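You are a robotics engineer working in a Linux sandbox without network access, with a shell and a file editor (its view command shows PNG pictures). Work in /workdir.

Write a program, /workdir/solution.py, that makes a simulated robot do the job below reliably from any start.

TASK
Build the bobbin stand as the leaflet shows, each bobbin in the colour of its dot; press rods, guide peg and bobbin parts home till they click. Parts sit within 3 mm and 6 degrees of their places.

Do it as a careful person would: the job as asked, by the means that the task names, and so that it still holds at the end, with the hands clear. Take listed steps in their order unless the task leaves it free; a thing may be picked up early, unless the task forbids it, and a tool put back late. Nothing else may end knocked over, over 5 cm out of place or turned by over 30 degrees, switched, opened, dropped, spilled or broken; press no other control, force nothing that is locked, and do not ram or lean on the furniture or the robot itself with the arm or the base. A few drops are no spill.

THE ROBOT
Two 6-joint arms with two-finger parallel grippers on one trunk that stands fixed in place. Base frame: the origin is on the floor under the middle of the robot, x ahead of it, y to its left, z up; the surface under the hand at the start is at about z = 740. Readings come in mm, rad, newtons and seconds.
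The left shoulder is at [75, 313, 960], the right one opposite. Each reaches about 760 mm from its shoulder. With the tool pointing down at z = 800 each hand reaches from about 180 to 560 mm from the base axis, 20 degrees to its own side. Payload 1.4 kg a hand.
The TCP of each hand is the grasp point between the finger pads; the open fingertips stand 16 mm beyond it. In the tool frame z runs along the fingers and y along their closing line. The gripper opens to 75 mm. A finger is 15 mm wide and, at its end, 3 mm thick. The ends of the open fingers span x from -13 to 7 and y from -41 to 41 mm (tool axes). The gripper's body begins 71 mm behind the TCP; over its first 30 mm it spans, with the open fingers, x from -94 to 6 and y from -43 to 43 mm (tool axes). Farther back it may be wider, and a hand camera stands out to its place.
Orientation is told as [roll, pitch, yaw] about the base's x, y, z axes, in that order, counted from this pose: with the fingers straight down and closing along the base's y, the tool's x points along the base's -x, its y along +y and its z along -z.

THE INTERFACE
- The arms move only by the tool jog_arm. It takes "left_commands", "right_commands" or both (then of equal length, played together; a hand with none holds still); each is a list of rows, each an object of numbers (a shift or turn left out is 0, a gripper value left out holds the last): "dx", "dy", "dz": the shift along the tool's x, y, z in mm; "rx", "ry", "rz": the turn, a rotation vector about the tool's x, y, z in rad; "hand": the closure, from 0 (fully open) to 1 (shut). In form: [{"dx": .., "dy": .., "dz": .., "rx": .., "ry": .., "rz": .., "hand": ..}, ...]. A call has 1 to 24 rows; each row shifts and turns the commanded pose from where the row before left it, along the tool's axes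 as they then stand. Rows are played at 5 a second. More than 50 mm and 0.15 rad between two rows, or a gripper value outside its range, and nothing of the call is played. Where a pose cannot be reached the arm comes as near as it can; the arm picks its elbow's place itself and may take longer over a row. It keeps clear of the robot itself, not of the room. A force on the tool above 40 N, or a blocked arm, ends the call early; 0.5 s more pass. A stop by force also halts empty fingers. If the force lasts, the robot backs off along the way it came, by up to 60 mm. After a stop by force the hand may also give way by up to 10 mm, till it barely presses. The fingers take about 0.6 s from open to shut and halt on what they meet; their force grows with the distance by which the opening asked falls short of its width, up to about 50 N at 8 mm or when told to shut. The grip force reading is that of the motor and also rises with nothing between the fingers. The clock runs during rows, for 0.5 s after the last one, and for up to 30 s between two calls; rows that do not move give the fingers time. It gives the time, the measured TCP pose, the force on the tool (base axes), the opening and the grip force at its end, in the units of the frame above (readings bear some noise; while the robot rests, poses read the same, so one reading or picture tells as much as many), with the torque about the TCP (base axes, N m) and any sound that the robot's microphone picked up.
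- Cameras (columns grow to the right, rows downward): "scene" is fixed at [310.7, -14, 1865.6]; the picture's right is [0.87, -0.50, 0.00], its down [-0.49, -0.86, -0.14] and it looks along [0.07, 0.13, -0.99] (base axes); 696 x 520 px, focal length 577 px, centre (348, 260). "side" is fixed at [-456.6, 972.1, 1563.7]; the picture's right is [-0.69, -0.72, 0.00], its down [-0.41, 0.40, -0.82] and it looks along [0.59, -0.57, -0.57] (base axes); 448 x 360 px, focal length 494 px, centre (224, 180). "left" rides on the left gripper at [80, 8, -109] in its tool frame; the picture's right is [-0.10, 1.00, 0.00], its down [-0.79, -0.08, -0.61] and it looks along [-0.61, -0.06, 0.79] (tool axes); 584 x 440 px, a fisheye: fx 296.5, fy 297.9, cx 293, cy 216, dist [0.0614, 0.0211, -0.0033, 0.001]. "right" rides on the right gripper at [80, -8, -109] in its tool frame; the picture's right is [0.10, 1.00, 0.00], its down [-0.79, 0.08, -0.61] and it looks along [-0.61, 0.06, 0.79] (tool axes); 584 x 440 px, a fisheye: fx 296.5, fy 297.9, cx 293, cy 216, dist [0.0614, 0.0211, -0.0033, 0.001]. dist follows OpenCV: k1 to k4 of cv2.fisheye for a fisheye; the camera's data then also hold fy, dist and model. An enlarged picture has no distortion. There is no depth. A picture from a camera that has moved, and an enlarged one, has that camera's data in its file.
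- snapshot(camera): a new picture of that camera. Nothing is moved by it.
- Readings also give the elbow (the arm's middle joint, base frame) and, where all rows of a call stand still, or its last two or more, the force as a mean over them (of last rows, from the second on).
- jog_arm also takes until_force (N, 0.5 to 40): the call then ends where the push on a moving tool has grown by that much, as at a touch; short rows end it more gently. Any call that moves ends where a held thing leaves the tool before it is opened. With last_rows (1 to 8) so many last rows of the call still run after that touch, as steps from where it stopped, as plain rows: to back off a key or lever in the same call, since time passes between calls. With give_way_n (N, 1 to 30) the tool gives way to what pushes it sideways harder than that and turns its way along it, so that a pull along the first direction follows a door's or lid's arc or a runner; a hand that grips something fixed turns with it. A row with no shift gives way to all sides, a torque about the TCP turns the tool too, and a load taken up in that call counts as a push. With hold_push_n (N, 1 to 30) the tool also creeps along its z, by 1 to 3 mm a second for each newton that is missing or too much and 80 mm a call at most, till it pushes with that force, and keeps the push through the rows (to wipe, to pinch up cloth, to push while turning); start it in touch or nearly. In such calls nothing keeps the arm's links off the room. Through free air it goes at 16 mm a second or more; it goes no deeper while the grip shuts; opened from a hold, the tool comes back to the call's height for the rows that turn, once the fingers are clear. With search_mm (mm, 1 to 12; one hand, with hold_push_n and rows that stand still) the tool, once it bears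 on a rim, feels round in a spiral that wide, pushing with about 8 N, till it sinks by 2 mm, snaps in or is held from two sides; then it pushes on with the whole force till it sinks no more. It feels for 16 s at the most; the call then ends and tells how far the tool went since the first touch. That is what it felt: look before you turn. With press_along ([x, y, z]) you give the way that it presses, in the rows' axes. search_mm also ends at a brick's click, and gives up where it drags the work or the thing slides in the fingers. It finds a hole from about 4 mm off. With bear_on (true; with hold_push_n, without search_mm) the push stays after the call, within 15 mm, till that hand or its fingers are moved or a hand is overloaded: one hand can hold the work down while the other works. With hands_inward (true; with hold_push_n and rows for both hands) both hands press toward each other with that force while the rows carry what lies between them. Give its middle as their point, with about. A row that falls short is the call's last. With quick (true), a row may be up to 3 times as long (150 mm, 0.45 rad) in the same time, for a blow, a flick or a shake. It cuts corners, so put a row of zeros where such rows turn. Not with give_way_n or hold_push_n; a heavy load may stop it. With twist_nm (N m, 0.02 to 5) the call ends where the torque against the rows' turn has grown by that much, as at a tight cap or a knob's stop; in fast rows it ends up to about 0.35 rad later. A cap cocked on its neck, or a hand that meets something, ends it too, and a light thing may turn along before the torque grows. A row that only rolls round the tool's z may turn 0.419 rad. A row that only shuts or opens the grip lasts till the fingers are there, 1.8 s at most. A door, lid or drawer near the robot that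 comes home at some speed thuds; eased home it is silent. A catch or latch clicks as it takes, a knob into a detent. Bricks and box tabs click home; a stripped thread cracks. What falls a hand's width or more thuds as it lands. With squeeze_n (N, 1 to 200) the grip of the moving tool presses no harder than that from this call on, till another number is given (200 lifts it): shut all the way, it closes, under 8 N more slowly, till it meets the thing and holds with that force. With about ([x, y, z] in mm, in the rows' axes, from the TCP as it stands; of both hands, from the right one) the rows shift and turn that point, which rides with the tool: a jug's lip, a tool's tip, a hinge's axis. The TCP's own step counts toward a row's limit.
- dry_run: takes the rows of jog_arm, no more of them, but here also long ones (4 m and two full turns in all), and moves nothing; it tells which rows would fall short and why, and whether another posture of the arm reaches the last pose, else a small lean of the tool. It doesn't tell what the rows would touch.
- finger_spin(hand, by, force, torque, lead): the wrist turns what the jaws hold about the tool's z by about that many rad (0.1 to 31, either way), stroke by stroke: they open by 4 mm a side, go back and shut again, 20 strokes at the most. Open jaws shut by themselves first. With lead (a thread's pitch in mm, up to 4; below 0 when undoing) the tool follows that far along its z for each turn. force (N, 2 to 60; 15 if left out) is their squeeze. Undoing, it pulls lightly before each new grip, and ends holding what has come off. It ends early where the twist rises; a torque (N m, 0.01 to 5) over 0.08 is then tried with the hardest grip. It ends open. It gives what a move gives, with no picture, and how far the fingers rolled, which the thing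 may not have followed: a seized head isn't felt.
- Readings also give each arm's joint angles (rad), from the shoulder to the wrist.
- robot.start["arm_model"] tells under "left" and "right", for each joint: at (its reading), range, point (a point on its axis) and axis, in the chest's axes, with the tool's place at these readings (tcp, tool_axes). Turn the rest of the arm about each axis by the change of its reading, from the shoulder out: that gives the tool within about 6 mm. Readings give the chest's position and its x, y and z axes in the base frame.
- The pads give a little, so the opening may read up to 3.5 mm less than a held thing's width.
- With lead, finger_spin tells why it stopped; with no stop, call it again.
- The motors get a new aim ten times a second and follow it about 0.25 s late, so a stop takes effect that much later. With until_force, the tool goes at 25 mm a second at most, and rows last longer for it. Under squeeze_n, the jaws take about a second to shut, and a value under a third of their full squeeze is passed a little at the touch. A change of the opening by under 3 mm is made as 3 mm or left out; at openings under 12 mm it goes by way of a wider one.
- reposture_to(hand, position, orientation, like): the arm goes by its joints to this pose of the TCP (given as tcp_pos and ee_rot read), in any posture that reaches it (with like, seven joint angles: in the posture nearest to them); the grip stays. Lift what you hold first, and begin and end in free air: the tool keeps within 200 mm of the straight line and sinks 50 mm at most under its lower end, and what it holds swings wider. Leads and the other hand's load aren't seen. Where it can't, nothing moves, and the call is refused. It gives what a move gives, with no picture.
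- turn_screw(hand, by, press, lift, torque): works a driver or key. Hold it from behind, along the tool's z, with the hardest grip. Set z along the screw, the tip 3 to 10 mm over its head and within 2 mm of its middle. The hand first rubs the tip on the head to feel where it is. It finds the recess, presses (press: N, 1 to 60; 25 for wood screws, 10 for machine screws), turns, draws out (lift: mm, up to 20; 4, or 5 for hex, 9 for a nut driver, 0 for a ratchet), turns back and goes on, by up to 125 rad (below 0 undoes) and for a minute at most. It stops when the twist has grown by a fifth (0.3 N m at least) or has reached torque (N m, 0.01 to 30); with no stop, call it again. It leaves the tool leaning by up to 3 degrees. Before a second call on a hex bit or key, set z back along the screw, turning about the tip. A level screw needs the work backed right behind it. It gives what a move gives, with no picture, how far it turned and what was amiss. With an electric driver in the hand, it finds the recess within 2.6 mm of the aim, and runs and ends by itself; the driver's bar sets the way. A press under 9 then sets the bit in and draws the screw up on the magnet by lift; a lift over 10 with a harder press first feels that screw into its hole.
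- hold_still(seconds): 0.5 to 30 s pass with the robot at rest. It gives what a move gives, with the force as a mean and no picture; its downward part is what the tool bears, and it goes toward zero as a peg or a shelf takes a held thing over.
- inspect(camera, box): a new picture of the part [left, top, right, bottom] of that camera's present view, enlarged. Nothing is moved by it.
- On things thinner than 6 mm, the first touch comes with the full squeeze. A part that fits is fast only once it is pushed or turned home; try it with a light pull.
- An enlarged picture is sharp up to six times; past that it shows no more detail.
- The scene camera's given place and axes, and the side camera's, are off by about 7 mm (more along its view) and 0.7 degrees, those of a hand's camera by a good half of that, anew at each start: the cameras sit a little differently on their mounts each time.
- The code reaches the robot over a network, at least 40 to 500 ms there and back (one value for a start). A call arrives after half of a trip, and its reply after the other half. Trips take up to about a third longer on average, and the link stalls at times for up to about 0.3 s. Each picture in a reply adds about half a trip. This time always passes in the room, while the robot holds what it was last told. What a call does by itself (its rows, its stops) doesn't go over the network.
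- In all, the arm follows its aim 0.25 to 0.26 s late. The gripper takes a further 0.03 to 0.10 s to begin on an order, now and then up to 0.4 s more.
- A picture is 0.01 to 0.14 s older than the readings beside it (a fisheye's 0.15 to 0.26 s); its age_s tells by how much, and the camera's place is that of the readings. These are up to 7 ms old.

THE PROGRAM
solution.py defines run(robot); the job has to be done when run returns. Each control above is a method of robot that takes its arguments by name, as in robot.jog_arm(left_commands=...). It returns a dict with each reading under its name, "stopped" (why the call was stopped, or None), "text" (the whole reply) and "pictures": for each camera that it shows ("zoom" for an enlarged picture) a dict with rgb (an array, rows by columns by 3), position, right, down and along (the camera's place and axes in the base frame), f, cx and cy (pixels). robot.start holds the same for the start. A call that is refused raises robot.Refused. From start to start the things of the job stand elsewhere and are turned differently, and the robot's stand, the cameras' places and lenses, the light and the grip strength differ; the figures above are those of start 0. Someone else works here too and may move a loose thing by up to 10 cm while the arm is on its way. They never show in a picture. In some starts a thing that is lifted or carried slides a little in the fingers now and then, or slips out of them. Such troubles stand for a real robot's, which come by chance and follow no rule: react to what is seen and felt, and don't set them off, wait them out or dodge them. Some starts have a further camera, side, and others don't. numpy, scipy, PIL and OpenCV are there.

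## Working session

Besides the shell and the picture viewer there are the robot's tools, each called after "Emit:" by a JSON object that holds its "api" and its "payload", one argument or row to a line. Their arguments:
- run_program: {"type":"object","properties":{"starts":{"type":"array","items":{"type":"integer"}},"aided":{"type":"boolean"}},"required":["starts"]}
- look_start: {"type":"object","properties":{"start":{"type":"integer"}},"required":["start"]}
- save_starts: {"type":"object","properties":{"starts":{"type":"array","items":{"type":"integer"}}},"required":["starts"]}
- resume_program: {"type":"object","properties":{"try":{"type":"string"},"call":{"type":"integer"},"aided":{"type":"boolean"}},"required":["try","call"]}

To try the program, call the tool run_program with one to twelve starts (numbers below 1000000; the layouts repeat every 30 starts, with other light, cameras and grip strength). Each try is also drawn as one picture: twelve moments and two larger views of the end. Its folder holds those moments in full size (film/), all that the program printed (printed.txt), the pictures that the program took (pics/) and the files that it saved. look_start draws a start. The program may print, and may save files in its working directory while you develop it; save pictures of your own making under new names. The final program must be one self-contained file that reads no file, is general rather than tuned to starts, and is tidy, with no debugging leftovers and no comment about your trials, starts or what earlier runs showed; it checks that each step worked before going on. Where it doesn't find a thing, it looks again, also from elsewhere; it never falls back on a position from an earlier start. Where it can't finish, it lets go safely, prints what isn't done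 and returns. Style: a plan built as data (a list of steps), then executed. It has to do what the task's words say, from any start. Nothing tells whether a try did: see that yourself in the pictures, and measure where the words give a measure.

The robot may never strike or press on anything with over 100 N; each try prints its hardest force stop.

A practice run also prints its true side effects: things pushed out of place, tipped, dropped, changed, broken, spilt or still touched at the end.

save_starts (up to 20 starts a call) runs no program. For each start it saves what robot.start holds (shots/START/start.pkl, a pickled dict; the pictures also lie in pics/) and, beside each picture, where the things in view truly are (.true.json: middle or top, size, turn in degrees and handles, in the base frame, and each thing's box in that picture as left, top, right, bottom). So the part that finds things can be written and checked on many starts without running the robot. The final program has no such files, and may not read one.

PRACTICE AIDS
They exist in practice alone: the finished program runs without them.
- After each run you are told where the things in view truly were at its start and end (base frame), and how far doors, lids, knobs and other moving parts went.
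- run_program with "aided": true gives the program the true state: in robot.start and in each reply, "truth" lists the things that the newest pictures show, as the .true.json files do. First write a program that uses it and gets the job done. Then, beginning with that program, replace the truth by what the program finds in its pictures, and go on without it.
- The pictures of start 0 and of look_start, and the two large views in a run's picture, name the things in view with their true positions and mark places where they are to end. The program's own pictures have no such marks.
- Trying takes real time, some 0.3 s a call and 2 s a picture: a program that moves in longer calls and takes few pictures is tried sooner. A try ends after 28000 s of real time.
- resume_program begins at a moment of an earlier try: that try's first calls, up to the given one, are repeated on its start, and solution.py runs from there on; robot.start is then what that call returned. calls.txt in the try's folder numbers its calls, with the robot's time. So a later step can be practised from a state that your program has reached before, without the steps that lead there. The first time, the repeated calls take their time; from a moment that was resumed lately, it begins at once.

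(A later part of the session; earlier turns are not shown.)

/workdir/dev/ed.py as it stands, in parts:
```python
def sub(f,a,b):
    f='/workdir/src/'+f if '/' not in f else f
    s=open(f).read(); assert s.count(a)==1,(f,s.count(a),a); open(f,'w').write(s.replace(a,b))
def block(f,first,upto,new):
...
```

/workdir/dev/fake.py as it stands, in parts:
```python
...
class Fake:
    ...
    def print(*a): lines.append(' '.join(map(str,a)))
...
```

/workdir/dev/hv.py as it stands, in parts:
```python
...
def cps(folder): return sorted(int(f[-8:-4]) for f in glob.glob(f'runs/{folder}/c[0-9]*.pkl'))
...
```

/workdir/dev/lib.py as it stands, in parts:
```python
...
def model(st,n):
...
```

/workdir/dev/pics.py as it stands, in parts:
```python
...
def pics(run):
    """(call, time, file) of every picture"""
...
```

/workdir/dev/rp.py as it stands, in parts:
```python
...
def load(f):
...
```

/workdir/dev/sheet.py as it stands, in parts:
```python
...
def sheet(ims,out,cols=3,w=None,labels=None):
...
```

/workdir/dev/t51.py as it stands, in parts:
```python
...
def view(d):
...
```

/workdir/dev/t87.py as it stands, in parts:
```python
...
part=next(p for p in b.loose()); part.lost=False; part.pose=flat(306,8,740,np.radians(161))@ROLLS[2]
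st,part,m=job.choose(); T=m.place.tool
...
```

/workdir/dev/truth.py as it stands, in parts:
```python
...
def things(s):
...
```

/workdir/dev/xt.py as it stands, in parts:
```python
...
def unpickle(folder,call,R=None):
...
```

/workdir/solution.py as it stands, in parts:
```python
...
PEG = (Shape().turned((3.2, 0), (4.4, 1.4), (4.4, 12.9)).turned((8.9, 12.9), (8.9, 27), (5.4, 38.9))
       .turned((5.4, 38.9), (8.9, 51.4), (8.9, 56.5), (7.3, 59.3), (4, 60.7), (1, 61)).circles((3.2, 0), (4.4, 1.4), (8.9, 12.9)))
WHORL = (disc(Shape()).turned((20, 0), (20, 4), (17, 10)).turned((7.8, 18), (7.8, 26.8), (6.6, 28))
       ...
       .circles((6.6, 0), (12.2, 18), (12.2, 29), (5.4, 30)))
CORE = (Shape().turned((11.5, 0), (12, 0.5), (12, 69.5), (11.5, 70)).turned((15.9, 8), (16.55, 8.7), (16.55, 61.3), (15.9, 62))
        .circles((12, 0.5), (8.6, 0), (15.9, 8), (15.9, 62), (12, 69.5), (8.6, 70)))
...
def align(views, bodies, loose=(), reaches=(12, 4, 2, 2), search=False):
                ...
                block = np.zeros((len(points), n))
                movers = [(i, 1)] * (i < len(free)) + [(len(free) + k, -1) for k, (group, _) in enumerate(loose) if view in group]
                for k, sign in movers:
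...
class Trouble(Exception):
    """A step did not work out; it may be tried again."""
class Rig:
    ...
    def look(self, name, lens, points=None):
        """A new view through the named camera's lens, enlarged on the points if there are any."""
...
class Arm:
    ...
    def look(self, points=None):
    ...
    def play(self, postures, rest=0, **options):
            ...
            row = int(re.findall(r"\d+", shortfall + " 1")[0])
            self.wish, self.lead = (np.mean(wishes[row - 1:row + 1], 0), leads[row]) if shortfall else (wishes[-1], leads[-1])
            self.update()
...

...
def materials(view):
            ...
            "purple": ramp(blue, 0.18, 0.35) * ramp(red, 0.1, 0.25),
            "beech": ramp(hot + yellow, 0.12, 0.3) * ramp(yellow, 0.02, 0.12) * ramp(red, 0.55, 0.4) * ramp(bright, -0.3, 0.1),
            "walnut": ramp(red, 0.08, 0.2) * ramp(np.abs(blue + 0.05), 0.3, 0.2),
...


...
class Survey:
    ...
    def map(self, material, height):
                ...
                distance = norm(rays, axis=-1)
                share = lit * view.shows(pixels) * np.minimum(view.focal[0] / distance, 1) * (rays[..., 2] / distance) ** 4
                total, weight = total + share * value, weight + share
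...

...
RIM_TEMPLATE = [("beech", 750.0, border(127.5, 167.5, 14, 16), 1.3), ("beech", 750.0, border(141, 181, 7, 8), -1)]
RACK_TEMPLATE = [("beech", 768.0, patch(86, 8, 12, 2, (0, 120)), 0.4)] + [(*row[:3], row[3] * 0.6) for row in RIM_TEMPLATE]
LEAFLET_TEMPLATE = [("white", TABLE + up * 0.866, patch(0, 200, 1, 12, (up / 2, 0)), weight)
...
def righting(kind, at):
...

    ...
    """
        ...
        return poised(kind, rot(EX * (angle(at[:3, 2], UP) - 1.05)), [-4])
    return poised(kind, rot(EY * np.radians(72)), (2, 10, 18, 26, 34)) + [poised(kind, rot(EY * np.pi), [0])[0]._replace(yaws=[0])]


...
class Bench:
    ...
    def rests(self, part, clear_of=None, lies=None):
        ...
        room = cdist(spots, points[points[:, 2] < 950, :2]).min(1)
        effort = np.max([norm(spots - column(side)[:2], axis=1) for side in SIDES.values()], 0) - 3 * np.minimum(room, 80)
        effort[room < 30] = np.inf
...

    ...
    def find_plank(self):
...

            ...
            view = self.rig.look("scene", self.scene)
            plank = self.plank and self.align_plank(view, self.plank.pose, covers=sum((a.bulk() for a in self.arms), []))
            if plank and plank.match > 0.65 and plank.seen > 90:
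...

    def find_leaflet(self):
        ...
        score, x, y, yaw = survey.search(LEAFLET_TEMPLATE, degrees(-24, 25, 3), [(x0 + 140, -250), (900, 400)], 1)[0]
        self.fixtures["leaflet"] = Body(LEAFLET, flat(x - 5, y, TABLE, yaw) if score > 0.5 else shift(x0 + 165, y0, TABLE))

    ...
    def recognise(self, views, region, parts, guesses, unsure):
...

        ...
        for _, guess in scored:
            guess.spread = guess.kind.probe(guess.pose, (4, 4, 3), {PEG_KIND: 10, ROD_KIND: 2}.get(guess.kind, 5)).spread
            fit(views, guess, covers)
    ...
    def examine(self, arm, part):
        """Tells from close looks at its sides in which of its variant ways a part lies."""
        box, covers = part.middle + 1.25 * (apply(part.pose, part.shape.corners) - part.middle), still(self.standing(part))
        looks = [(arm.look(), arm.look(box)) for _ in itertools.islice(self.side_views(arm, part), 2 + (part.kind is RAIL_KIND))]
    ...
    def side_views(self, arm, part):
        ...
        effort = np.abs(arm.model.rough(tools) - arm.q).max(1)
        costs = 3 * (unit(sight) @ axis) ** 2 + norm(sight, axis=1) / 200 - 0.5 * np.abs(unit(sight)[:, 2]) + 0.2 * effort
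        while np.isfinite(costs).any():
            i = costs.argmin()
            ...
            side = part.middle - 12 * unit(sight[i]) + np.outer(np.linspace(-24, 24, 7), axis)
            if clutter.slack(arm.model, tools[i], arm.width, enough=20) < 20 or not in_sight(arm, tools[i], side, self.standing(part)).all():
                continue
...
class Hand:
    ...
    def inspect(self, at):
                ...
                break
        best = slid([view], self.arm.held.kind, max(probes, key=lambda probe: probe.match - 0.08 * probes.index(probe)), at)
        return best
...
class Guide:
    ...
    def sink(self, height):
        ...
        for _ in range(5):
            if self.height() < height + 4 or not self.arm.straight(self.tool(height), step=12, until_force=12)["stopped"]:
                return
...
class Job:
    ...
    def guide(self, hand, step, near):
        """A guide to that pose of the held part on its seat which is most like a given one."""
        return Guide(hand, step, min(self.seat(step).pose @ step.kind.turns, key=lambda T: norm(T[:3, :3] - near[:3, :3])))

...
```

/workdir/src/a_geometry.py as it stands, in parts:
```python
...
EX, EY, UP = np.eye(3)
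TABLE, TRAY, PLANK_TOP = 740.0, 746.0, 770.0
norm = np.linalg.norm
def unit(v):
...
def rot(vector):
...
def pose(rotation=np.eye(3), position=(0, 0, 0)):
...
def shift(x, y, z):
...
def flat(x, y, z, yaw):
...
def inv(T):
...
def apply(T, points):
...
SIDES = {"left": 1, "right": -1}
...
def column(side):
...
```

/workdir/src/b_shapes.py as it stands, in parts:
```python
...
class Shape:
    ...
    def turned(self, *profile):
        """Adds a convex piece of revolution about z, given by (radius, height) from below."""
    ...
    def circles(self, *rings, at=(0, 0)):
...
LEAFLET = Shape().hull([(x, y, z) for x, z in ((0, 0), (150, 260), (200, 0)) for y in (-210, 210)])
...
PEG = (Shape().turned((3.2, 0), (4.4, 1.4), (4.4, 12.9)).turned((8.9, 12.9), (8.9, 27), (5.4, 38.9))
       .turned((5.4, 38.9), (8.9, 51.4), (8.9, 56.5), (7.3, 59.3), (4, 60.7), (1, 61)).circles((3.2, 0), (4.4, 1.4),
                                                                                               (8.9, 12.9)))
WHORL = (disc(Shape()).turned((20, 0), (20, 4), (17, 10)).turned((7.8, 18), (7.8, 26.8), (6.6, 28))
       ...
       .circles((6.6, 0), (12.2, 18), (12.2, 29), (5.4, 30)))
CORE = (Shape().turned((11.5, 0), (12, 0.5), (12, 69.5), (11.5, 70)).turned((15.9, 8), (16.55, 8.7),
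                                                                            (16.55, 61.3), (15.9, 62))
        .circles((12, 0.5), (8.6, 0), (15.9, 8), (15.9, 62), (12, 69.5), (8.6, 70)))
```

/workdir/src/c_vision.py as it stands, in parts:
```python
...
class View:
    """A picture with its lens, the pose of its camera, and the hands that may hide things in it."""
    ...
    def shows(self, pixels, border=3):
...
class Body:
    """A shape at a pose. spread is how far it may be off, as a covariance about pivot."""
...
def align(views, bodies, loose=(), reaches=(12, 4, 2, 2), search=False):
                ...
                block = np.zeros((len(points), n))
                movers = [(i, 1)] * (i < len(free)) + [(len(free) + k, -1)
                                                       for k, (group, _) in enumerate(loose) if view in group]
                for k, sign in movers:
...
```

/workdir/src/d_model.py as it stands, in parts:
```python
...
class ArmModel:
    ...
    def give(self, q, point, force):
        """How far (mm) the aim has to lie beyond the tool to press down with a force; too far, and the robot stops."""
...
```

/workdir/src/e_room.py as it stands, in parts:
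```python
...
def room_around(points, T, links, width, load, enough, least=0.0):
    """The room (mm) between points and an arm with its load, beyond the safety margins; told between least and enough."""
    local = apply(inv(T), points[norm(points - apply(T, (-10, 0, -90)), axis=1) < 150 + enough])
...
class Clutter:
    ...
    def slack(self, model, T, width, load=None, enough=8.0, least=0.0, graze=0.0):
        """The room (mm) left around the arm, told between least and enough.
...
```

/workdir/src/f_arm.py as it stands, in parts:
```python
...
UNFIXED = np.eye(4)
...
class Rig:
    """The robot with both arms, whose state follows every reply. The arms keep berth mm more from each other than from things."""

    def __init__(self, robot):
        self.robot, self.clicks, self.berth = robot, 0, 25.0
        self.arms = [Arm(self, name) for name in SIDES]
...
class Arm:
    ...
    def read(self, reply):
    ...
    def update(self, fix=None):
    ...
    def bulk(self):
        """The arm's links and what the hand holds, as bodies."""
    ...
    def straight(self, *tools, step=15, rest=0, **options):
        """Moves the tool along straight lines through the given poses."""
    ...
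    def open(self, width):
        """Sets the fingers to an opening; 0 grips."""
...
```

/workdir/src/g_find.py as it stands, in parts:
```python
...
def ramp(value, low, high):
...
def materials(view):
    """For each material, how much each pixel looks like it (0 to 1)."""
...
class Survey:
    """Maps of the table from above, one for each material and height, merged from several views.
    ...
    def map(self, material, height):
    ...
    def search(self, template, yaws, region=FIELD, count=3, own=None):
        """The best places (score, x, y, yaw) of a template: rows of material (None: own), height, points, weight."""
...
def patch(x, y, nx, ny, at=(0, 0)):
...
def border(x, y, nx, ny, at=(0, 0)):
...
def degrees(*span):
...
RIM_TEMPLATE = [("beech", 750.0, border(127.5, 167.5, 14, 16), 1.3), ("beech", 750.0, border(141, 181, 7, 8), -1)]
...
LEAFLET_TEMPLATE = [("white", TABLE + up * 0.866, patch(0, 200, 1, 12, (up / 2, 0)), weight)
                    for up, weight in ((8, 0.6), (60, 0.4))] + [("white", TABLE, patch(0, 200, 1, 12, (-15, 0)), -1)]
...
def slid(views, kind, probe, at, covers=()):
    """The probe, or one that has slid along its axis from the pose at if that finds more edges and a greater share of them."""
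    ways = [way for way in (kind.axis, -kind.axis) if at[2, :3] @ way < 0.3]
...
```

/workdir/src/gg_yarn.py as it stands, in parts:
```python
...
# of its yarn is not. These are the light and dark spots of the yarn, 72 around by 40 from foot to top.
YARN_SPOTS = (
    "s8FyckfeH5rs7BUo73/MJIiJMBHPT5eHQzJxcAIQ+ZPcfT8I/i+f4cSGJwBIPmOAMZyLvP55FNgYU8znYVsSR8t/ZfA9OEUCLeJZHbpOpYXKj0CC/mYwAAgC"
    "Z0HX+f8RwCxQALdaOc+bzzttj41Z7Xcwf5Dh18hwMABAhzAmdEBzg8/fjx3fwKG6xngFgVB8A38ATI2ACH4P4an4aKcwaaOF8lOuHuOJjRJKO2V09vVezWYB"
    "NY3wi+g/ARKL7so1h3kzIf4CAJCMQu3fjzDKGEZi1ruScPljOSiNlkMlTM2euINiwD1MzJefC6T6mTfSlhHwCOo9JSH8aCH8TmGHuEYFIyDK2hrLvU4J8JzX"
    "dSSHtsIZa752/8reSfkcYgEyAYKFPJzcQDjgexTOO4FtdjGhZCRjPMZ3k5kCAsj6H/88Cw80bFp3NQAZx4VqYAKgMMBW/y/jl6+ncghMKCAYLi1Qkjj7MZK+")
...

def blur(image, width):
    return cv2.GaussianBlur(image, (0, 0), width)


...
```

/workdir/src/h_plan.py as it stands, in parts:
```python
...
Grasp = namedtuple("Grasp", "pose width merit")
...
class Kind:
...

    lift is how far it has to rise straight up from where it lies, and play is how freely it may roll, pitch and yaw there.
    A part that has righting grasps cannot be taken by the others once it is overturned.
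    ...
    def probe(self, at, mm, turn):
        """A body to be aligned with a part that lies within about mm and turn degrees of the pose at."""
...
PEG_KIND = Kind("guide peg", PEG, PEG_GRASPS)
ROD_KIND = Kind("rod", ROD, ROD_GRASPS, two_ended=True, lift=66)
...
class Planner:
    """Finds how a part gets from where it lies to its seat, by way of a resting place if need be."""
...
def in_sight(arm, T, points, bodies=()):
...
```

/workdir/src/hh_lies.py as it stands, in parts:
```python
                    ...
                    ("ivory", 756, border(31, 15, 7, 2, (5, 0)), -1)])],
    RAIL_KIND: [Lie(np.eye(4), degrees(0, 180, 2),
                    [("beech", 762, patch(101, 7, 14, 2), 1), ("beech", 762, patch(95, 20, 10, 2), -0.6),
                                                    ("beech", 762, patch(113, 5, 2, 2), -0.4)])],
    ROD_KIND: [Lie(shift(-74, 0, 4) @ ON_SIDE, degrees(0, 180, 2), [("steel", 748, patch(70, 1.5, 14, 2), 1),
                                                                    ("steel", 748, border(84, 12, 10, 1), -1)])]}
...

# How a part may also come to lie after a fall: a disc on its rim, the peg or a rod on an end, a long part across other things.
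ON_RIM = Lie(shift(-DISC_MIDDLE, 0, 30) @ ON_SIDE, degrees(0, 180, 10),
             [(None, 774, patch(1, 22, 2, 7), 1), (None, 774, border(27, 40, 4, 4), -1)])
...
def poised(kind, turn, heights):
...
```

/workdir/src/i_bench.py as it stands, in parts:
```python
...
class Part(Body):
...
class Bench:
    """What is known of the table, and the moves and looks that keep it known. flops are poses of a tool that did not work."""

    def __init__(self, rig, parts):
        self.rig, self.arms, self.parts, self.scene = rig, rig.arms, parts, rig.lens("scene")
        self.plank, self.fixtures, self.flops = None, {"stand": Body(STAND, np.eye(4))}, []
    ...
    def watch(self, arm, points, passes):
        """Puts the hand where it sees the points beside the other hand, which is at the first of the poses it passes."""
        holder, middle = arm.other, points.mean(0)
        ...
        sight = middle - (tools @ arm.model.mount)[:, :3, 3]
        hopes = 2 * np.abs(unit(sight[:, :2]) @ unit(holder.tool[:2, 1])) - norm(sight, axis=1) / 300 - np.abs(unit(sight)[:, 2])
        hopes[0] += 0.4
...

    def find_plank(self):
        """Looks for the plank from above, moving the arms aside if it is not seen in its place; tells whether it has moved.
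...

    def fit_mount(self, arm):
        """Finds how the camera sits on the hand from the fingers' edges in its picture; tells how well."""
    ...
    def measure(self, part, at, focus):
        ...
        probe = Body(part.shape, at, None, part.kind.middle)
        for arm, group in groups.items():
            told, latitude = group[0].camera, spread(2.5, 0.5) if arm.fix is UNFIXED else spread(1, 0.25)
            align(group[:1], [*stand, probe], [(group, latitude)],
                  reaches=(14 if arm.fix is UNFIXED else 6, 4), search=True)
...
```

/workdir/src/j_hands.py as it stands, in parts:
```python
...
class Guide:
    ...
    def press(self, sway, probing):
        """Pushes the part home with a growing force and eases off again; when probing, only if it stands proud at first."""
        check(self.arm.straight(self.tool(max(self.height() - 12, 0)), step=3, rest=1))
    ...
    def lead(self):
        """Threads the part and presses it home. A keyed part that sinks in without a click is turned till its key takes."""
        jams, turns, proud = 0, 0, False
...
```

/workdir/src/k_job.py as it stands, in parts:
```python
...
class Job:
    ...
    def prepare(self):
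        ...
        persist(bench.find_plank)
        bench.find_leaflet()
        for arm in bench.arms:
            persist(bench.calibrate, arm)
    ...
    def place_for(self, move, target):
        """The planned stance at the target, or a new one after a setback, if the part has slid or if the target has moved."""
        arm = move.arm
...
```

```bash
cd /workdir && cat > /tmp/tidy.py <<'E'
exec(open('dev/ed.py').read())
import re
def S(f,a,b):
    f='/workdir/src/'+f; s=open(f).read(); pat=r'\s+'.join(map(re.escape,a.split())); m=re.findall(pat,s); assert len(m)==1,(f,len(m),a)
    open(f,'w').write(s.replace(m[0],b))
S('b_shapes.py','(1, 61)).circles((3.2, 0), (4.4, 1.4), (8.9, 12.9)))','(1, 61))\n       .circles((3.2, 0), (4.4, 1.4), (8.9, 12.9)))')
S('b_shapes.py','(11.5, 70)).turned((15.9, 8), (16.55, 8.7), (16.55, 61.3), (15.9, 62))','(11.5, 70))\n        .turned((15.9, 8), (16.55, 8.7), (16.55, 61.3), (15.9, 62))')
S('c_vision.py','movers = [(i, 1)] * (i < len(free)) + [(len(free) + k, -1) for k, (group, _) in enumerate(loose) if view in group]',
 'movers = [(i, 1)] * (i < len(free))\n                movers += [(len(free) + k, -1) for k, (group, _) in enumerate(loose) if view in group]')
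S('f_arm.py','self.wish, self.lead = (np.mean(wishes[row - 1:row + 1], 0), leads[row]) if shortfall else (wishes[-1], leads[-1])',
 'self.wish = np.mean(wishes[row - 1:row + 1], 0) if shortfall else wishes[-1]\n            self.lead = leads[row if shortfall else -1]')
S('f_arm.py','''"""The robot with both arms, whose state follows every reply. The arms keep berth mm more from each other than from things."""''',
 '''"""The robot with both arms, whose state follows every reply.

    The arms keep berth mm farther from each other than from things.
    """''')
S('g_find.py','RACK_TEMPLATE = [("beech", 768.0, patch(86, 8, 12, 2, (0, 120)), 0.4)] + [(*row[:3], row[3] * 0.6) for row in RIM_TEMPLATE]',
 'RACK_TEMPLATE = [("beech", 768.0, patch(86, 8, 12, 2, (0, 120)), 0.4),\n                 *((*row[:3], row[3] * 0.6) for row in RIM_TEMPLATE)]')
S('g_find.py','share = lit * view.shows(pixels) * np.minimum(view.focal[0] / distance, 1) * (rays[..., 2] / distance) ** 4',
 'sharpness, steepness = np.minimum(view.focal[0] / distance, 1), rays[..., 2] / distance\n                share = lit * view.shows(pixels) * sharpness * steepness ** 4')
S('g_find.py','"beech": ramp(hot + yellow, 0.12, 0.3) * ramp(yellow, 0.02, 0.12) * ramp(red, 0.55, 0.4) * ramp(bright, -0.3, 0.1),',
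 '"beech": (ramp(hot + yellow, 0.12, 0.3) * ramp(yellow, 0.02, 0.12)\n                      * ramp(red, 0.55, 0.4) * ramp(bright, -0.3, 0.1)),')
S('g_find.py','"""The probe, or one that has slid along its axis from the pose at if that finds more edges and a greater share of them."""',
 '"""The probe, or one slid along its axis from the pose at if that finds more edges and a greater share of them."""')
s=open('src/gg_yarn.py').read(); data=''.join(re.findall(r'"([A-Za-z0-9+/]{100,})"',s)); assert len(data)==480
block('gg_yarn.py','YARN_SPOTS = (','\n\ndef blur','YARN_SPOTS = base64.b64decode(\n'+'\n'.join(f'    "{data[i:i+96]}"' for i in range(0,480,96))+')\nYARN = cv2.resize(np.unpackbits(np.frombuffer(YARN_SPOTS, np.uint8)).reshape(72, 40) - 0.5, (208, 360))\n')
S('h_plan.py','score -= ramp(self.bench.room_to_press(arm, tools[i], hold.pose[:3, 3], 0.85 * spot.force), 3, -15) * 2 score -= ramp(arm.model.give(postures[i, 0], hold.pose[:3, 3], 0.7 * spot.force), 210, 290) * 1.5',
 'foot = hold.pose[:3, 3]\n                    score -= ramp(self.bench.room_to_press(arm, tools[i], foot, 0.85 * spot.force), 3, -15) * 2\n                    score -= ramp(arm.model.give(postures[i, 0], foot, 0.7 * spot.force), 210, 290) * 1.5')
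S('h_plan.py','lift is how far it has to rise straight up from where it lies, and play is how freely it may roll, pitch and yaw there.',
 'lift is how far it has to rise straight up from where it lies; play is how freely it may roll, pitch and yaw there.')
S('hh_lies.py','return poised(kind, rot(EY * np.radians(72)), (2, 10, 18, 26, 34)) + [poised(kind, rot(EY * np.pi), [0])[0]._replace(yaws=[0])]',
 'upside_down = poised(kind, rot(EY * np.pi), [0])[0]._replace(yaws=[0])\n    return [*poised(kind, rot(EY * np.radians(72)), (2, 10, 18, 26, 34)), upside_down]')
S('hh_lies.py','-0.6), ("beech", 762, patch(113, 5, 2, 2), -0.4)])],','-0.6),\n                     ("beech", 762, patch(113, 5, 2, 2), -0.4)])],')
S('hh_lies.py','degrees(0, 180, 2), [("steel", 748, patch(70, 1.5, 14, 2), 1), ("steel", 748, border(84, 12, 10, 1), -1)])]}',
 'degrees(0, 180, 2),\n                   [("steel", 748, patch(70, 1.5, 14, 2), 1), ("steel", 748, border(84, 12, 10, 1), -1)])]}')
S('hh_lies.py','# How a part may also come to lie after a fall: a disc on its rim, the peg or a rod on an end, a long part across other things.',
 '# How a part may also come to lie after a fall: a disc on its rim, the peg or a rod on an end,\n# a long part across other things.')
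S('i_bench.py','''for arm, group in groups.items(): arm.update(group[0].camera @ inv(arm.tool @ arm.model.mount) @ arm.fix if found and probe.match > 0.45 else UNFIXED)''',
 '''for arm, group in groups.items():
            fix = group[0].camera @ inv(arm.tool @ arm.model.mount) @ arm.fix
            arm.update(fix if found and probe.match > 0.45 else UNFIXED)''')
S('i_bench.py','if clutter.slack(arm.model, tools[i], arm.width, enough=20) < 20 or not in_sight(arm, tools[i], side, self.standing(part)).all():',
 'if (clutter.slack(arm.model, tools[i], arm.width, enough=20) < 20\n                    or not in_sight(arm, tools[i], side, self.standing(part)).all()):')
S('i_bench.py','costs = 3 * (unit(sight) @ axis) ** 2 + norm(sight, axis=1) / 200 - 0.5 * np.abs(unit(sight)[:, 2]) + 0.2 * effort',
 'costs = 3 * (unit(sight) @ axis) ** 2 + norm(sight, axis=1) / 200 - 0.5 * np.abs(unit(sight)[:, 2])\n        costs += 0.2 * effort')
S('i_bench.py','box, covers = part.middle + 1.25 * (apply(part.pose, part.shape.corners) - part.middle), still(self.standing(part))',
 'box = part.middle + 1.25 * (apply(part.pose, part.shape.corners) - part.middle)\n        covers = still(self.standing(part))')
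S('i_bench.py','guess.spread = guess.kind.probe(guess.pose, (4, 4, 3), {PEG_KIND: 10, ROD_KIND: 2}.get(guess.kind, 5)).spread',
 'turn = {PEG_KIND: 10, ROD_KIND: 2}.get(guess.kind, 5)\n            guess.spread = guess.kind.probe(guess.pose, (4, 4, 3), turn).spread')
S('i_bench.py','self.fixtures["leaflet"] = Body(LEAFLET, flat(x - 5, y, TABLE, yaw) if score > 0.5 else shift(x0 + 165, y0, TABLE))',
 'at = flat(x - 5, y, TABLE, yaw) if score > 0.5 else shift(x0 + 165, y0, TABLE)\n        self.fixtures["leaflet"] = Body(LEAFLET, at)')
S('i_bench.py','plank = self.plank and self.align_plank(view, self.plank.pose, covers=sum((a.bulk() for a in self.arms), []))',
 'covers = sum((a.bulk() for a in self.arms), [])\n            plank = self.plank and self.align_plank(view, self.plank.pose, covers=covers)')
S('i_bench.py','holds = [(holder, Grasp(holder.load.pose, holder.width + 1, 0))] if holder else itertools.product(self.arms, grasps) return Planner(self, self.clutter(part, *absent), part.kind, list(holds))',
 'holds = list(itertools.product(self.arms, grasps))\n        if holder:\n            holds = [(holder, Grasp(holder.load.pose, holder.width + 1, 0))]\n        return Planner(self, self.clutter(part, *absent), part.kind, holds)')
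S('i_bench.py','effort = np.max([norm(spots - column(side)[:2], axis=1) for side in SIDES.values()], 0) - 3 * np.minimum(room, 80)',
 'reach = np.max([norm(spots - column(side)[:2], axis=1) for side in SIDES.values()], 0)\n        effort = reach - 3 * np.minimum(room, 80)')
S('i_bench.py','''"""What is known of the table, and the moves and looks that keep it known. flops are poses of a tool that did not work."""''',
 '''"""What is known of the table, and the moves and looks that keep it known.

    flops are poses of a tool that did not work.
    """''')
S('i_bench.py','"""Puts the hand where it sees the points beside the other hand, which is at the first of the poses it passes."""',
 '"""Puts the hand where it sees the points beside the other hand, which goes through the poses passes."""')
S('i_bench.py','hopes = 2 * np.abs(unit(sight[:, :2]) @ unit(holder.tool[:2, 1])) - norm(sight, axis=1) / 300 - np.abs(unit(sight)[:, 2])',
 'crosswise = np.abs(unit(sight[:, :2]) @ unit(holder.tool[:2, 1]))\n        hopes = 2 * crosswise - norm(sight, axis=1) / 300 - np.abs(unit(sight)[:, 2])')
S('i_bench.py','''"""Looks for the plank from above, moving the arms aside if it is not seen in its place; tells whether it has moved. The plank's size at first sight sets the height of the camera right.''',
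 '''"""Looks for the plank from above and tells whether it has moved.

        The arms go aside if it is not seen in its place. Its size at first sight sets the height of the camera right.''')
S('j_hands.py','if self.height() < height + 4 or not self.arm.straight(self.tool(height), step=12, until_force=12)["stopped"]:',
 'if (self.height() < height + 4\n                    or not self.arm.straight(self.tool(height), step=12, until_force=12)["stopped"]):')
S('j_hands.py','best = slid([view], self.arm.held.kind, max(probes, key=lambda probe: probe.match - 0.08 * probes.index(probe)), at)',
 'best = max(probes, key=lambda probe: probe.match - 0.08 * probes.index(probe))\n        best = slid([view], self.arm.held.kind, best, at)')
S('j_hands.py','"""Pushes the part home with a growing force and eases off again; when probing, only if it stands proud at first."""',
 '"""Pushes the part home with a growing force and eases off; when probing, only if it stands proud at first."""')
S('j_hands.py','"""Threads the part and presses it home. A keyed part that sinks in without a click is turned till its key takes."""',
 '"""Threads the part and presses it home. A keyed part that sinks in without a click is turned till it takes."""')
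S('k_job.py','return Guide(hand, step, min(self.seat(step).pose @ step.kind.turns, key=lambda T: norm(T[:3, :3] - near[:3, :3])))',
 'seated = self.seat(step).pose @ step.kind.turns\n        return Guide(hand, step, min(seated, key=lambda T: norm(T[:3, :3] - near[:3, :3])))')
S('k_job.py','"""The planned stance at the target, or a new one after a setback, if the part has slid or if the target has moved."""',
 '"""The planned stance at the target, or a new one after a setback, a slide of the part or a move of the seat."""')
S('e_room.py','"""The room (mm) between points and an arm with its load, beyond the safety margins; told between least and enough."""',
 '"""The room (mm) between points and an arm with its load beyond the safety margins, from least to enough."""')
S('e_room.py','''"""Postures from start to goal that keep margin mm of slack, or None; near its ends, a way may be pinch mm tighter than there. Branches''',
 '''"""Postures from start to goal that keep margin mm of slack, or None.

        Near an end, the way may be pinch mm tighter than the end itself.
        Branches''')
E
python /tmp/tidy.py && for f in src/*.py; do awk -v f=$f 'length>120 && !/#dev$/ {print f":"NR": "$0}' $f; done; ./build.py final; timeout 500 python dev/fake.py 7 2>&1 | tail -3; python dev/t85.py | grep -E "^0|->"; python dev/t87.py | head -1; grep -n -B3 -A3 "def find_leaflet" -A6 src/i_bench.py
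```

```text
2466 lines
7 cpu 94 t 638 jogs 331 todo 0 watch 29 [-1.6 -1.1  0.5] []
045_start134 3 3
   -> False [ 496. -246.  822.] [-0.01  0.    1.  ]
   -> False [ 503. -144.  821.] [-0.  0.  1.]
   -> True [ 498. -246.  821.] [-0.  0.  1.]
045_start137 1 3
   -> False [ 416. -293.  751.] [ 1.    0.06 -0.  ]
045_start122 1 4
   -> False [303.  40. 742.] [-0.01  1.    0.  ]
045_start129 2 4
   -> False [ 494. -235.  820.] [-0. -0.  1.]
   -> False [436. -29. 774.] [0.21 0.98 0.  ]
042_start78 1 3
   -> False [ 525. -301.  748.] [-0.85  0.52  0.1 ]
left -7.077296877553689 lean -60.160568488736416 open 30 lowest 742.0 up [ 0.   -0.87 -0.5 ] [ 340.   -221.33  761.49]
275-            body.pose = move @ body.pose
276-        return True
277-
278:    def find_leaflet(self):
279-        x0, y0 = self.plank.pose[:2, 3]
280-        survey = Survey([self.rig.look("scene", self.scene)])
281-        score, x, y, yaw = survey.search(LEAFLET_TEMPLATE, degrees(-24, 25, 3), [(x0 + 140, -250), (900, 400)], 1)[0]
282-        at = flat(x - 5, y, TABLE, yaw) if score > 0.5 else shift(x0 + 165, y0, TABLE)
283-        self.fixtures["leaflet"] = Body(LEAFLET, at)
284-
```

```bash
cd /workdir && cat > dev/t88.py <<'E'
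exec(open('dev/hv.py').read())
out=[]
for d in sorted(glob.glob('runs/04[0245]_start*')):
    folder=d.split('/')[1]
    try: b=unpickle(folder,cps(folder)[0]).bench
    except Exception as e: continue
    L=b.fixtures['leaflet'].pose; out.append((folder[4:],*(L[:2,3]-b.plank.pose[:2,3]).round().astype(int).tolist()))
print(out)
E
python dev/t88.py; grep -n -A4 "^LEAFLET" src/b_shapes.py
```

```text
[('start30', 228, -40), ('start31', 243, 72), ('start32', 215, 1), ('start33', 179, 83), ('start35', 219, 53), ('start37', 259, -42), ('start39', 225, 77), ('start41', 229, 100), ('start43', 261, 31), ('start44', 206, 17), ('start48', 278, 83), ('start49', 232, -10), ('start61', 239, 66), ('start64', 239, -20), ('start65', 221, 57), ('start66', 176, -5), ('start68', 254, 48), ('start70', 250, 56), ('start72', 255, 48), ('start73', 253, 30), ('start75', 227, -89), ('start76', 194, -73), ('start77', 169, 27), ('start78', 268, 82), ('start100', 255, 57), ('start102', 255, 48), ('start103', 266, 51), ('start105', 165, 0), ('start107', 166, 22), ('start108', 284, 92), ('start91', 243, 74), ('start93', 180, 86), ('start94', 165, 0), ('start95', 223, 50), ('start96', 173, -5), ('start98', 259, 50), ('start120', 223, -46), ('start121', 240, 65), ('start122', 215, -3), ('start126', 176, -3), ('start127', 254, -50), ('start129', 227, 75), ('start131', 231, 104), ('start133', 264, 48), ('start134', 208, 6), ('start136', 193, -80), ('start137', 168, 25), ('start139', 228, -5)]
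178:LEAFLET = Shape().hull([(x, y, z) for x, z in ((0, 0), (150, 260), (200, 0)) for y in (-210, 210)])
179-FRINGE = Shape().hull([(x, y, z) for x, z in ((-12, 0), (33, 78), (60, 0)) for y in (-40, 40)])
180-RAIL = rail_shape()
181-ROD = Shape().turned((3, 0), (4, 1), (4, 147), (3, 148)).circles((3, 0), (3, 148))
182-PEG = (Shape().turned((3.2, 0), (4.4, 1.4), (4.4, 12.9)).turned((8.9, 12.9), (8.9, 27), (5.4, 38.9))
```

```bash
cd /workdir && cat > dev/t89.py <<'E'
exec(open('dev/hv.py').read())
out=[]
for folder in ('044_start94','044_start105','042_start64'):
    b=unpickle(folder,cps(folder)[0]).bench
    f=[f for c,t,f in pics(folder) if 'scene' in f][1]
    pic=load(f); v=View(pic,b.scene.camera,[],b.scene.mat); x0,y0=b.plank.pose[:2,3]
    print(folder,np.round(Survey([v]).search(LEAFLET_TEMPLATE, degrees(-24, 25, 3), [(x0 + 140, -250), (900, 400)], 2),2), x0,y0)
    m=materials(v); out+=[cv2.imread(f),(np.dstack([m['white']*m['lit']]*3)*255).astype(np.uint8)]
sheet(out[::2]+out[1::2],'/tmp/s.png',3)
E
python dev/t89.py
```

```text
044_start94 [[  0.46 726.    40.    -0.1 ]
 [  0.42 728.    74.    -0.1 ]] 477.3912457183627 57.10917179941192
044_start105 [[  0.49 726.   -32.    -0.16]
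 [  0.45 732.     4.    -0.16]] 487.71376972460365 53.27503555802623
042_start64 [[  0.63 728.    38.    -0.1 ]
 [  0.57 732.    74.    -0.1 ]] 483.7454749823742 57.65862307449994
```

View /tmp/s.png

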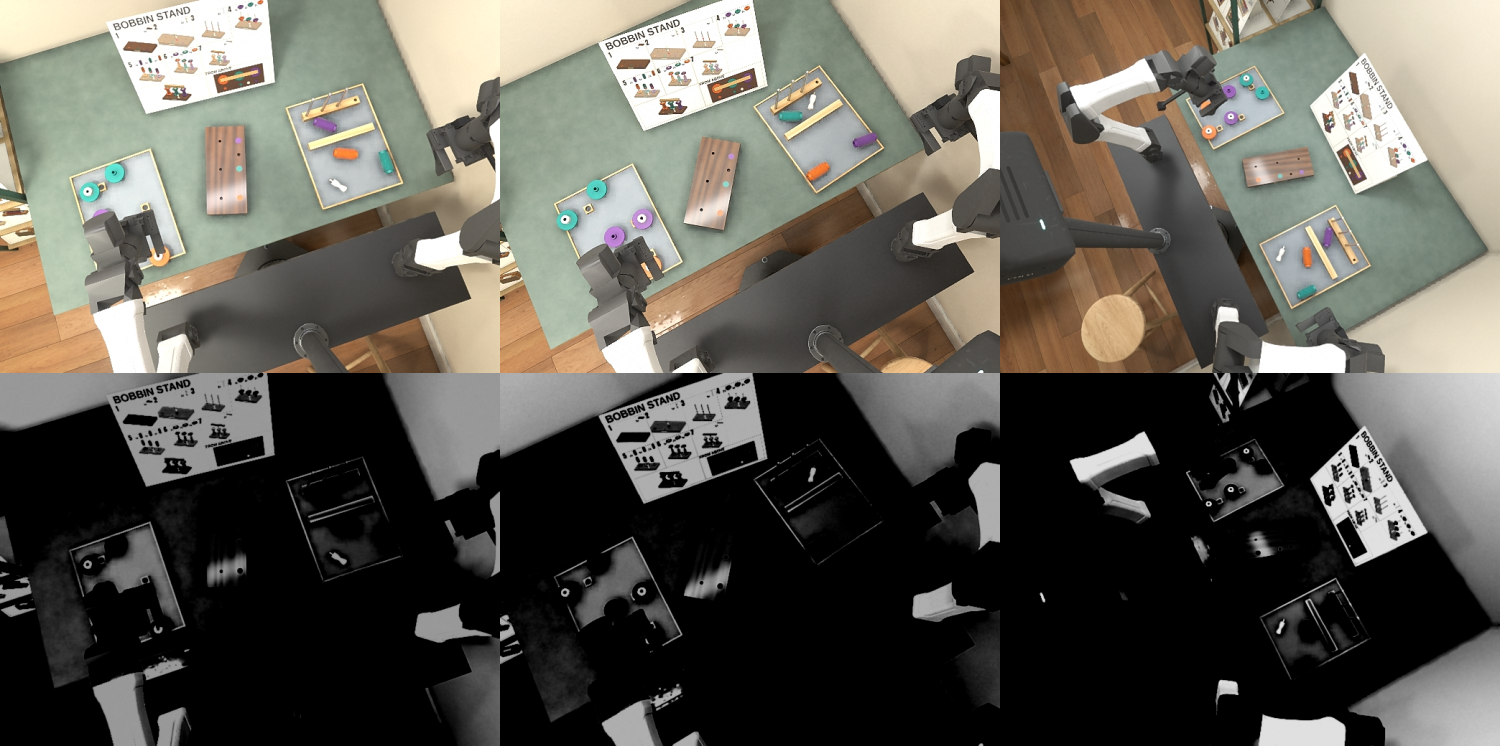

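```bash
cd /workdir && python - <<'E'
exec(open('dev/ed.py').read())
block('i_bench.py','    def find_plank(self):','            covers = sum','''    def overviews(self):
        """Pictures from above: as things stand, then with one arm after the other out of the way."""
        for arm in (None, *sorted(self.arms, key=lambda arm: abs(arm.tool[1, 3]))):
            if arm:
                self.park(arm)
            yield self.rig.look("scene", self.scene)

    def find_plank(self):
        """Looks for the plank and tells whether it has moved. Its size at first sight sets the camera's height right."""
        for view in self.overviews():
''')
sub('i_bench.py','Looks for the plank and tells whether it has moved. Its size at first sight sets the camera\'s height right.','Finds the plank and tells whether it has moved. Its size at first sight sets the camera\'s height right.')
block('i_bench.py','    def find_leaflet(self):','    def fit_mount','''    def find_leaflet(self):
        """Finds the leaflet behind the plank, so that the arms can keep off it."""
        region = [(self.plank.pose[0, 3] + 140, -250), (900, 400)]
        for view in self.overviews():
            score, x, y, yaw = Survey([view]).search(LEAFLET_TEMPLATE, degrees(-24, 25, 3), region, 1)[0]
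            if score > 0.45:
                break
        if score < 0.15:
            raise Trouble("the leaflet is not to be seen")
        self.fixtures["leaflet"] = Body(LEAFLET, flat(x - 5, y, TABLE, yaw))

''')
sub('k_job.py','        bench.find_leaflet()\n','        persist(bench.find_leaflet)\n')
E
sed -n '/def overviews/,/def fit_mount/p' src/i_bench.py; grep -n "leaflet" dev/fake.py; ./build.py final; awk 'length>120' solution.py; timeout 500 python dev/fake.py 11 2>&1 | tail -3; ./build.py dev/xt.py; rm -rf /tmp/src_048; cp -r src /tmp/src_048
```

```text
    def overviews(self):
        """Pictures from above: as things stand, then with one arm after the other out of the way."""
        for arm in (None, *sorted(self.arms, key=lambda arm: abs(arm.tool[1, 3]))):
            if arm:
                self.park(arm)
            yield self.rig.look("scene", self.scene)

    def find_plank(self):
        """Finds the plank and tells whether it has moved. Its size at first sight sets the camera's height right."""
        for view in self.overviews():
            covers = sum((a.bulk() for a in self.arms), [])
            plank = self.plank and self.align_plank(view, self.plank.pose, covers=covers)
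            if plank and plank.match > 0.65 and plank.seen > 90:
                break
        else:
            plank = self.spot_plank(view, [(180, -280), (700, 380)], ON_TABLE if self.plank else AT_ANY_HEIGHT)
        if not plank:
            raise Trouble("the plank is not to be seen")
        if not self.plank:
            level = shift(0, 0, PLANK_TOP - plank.pose[2, 3])
            self.scene.camera, plank.pose = level @ self.scene.camera, level @ plank.pose
            self.plank = Body(PLANK, plank.pose)
        move = plank.pose @ inv(self.plank.pose)
        features = apply(self.plank.pose, PLANK_FEATURES)
        trace("  plank moved by", norm(apply(move, features) - features, axis=1).max())  #dev
        if norm(apply(move, features) - features, axis=1).max() < 4:
            return False
        for body in (self.plank, *self.built()):
            body.pose = move @ body.pose
        return True

    def find_leaflet(self):
        """Finds the leaflet behind the plank, so that the arms can keep off it."""
        region = [(self.plank.pose[0, 3] + 140, -250), (900, 400)]
        for view in self.overviews():
            score, x, y, yaw = Survey([view]).search(LEAFLET_TEMPLATE, degrees(-24, 25, 3), region, 1)[0]
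            if score > 0.45:
                break
        if score < 0.15:
            raise Trouble("the leaflet is not to be seen")
        self.fixtures["leaflet"] = Body(LEAFLET, flat(x - 5, y, TABLE, yaw))

    def fit_mount(self, arm):
43:    b.plank=Body(PLANK,true_pose([t for t in T if 'plank' in t['name']][0])); b.rig.look=lambda *a: b.scene; b.find_leaflet()
2471 lines
11 cpu 83 t 648 jogs 341 todo 0 watch 25 [-1.  -0.1  0.6] []
2573 lines
```

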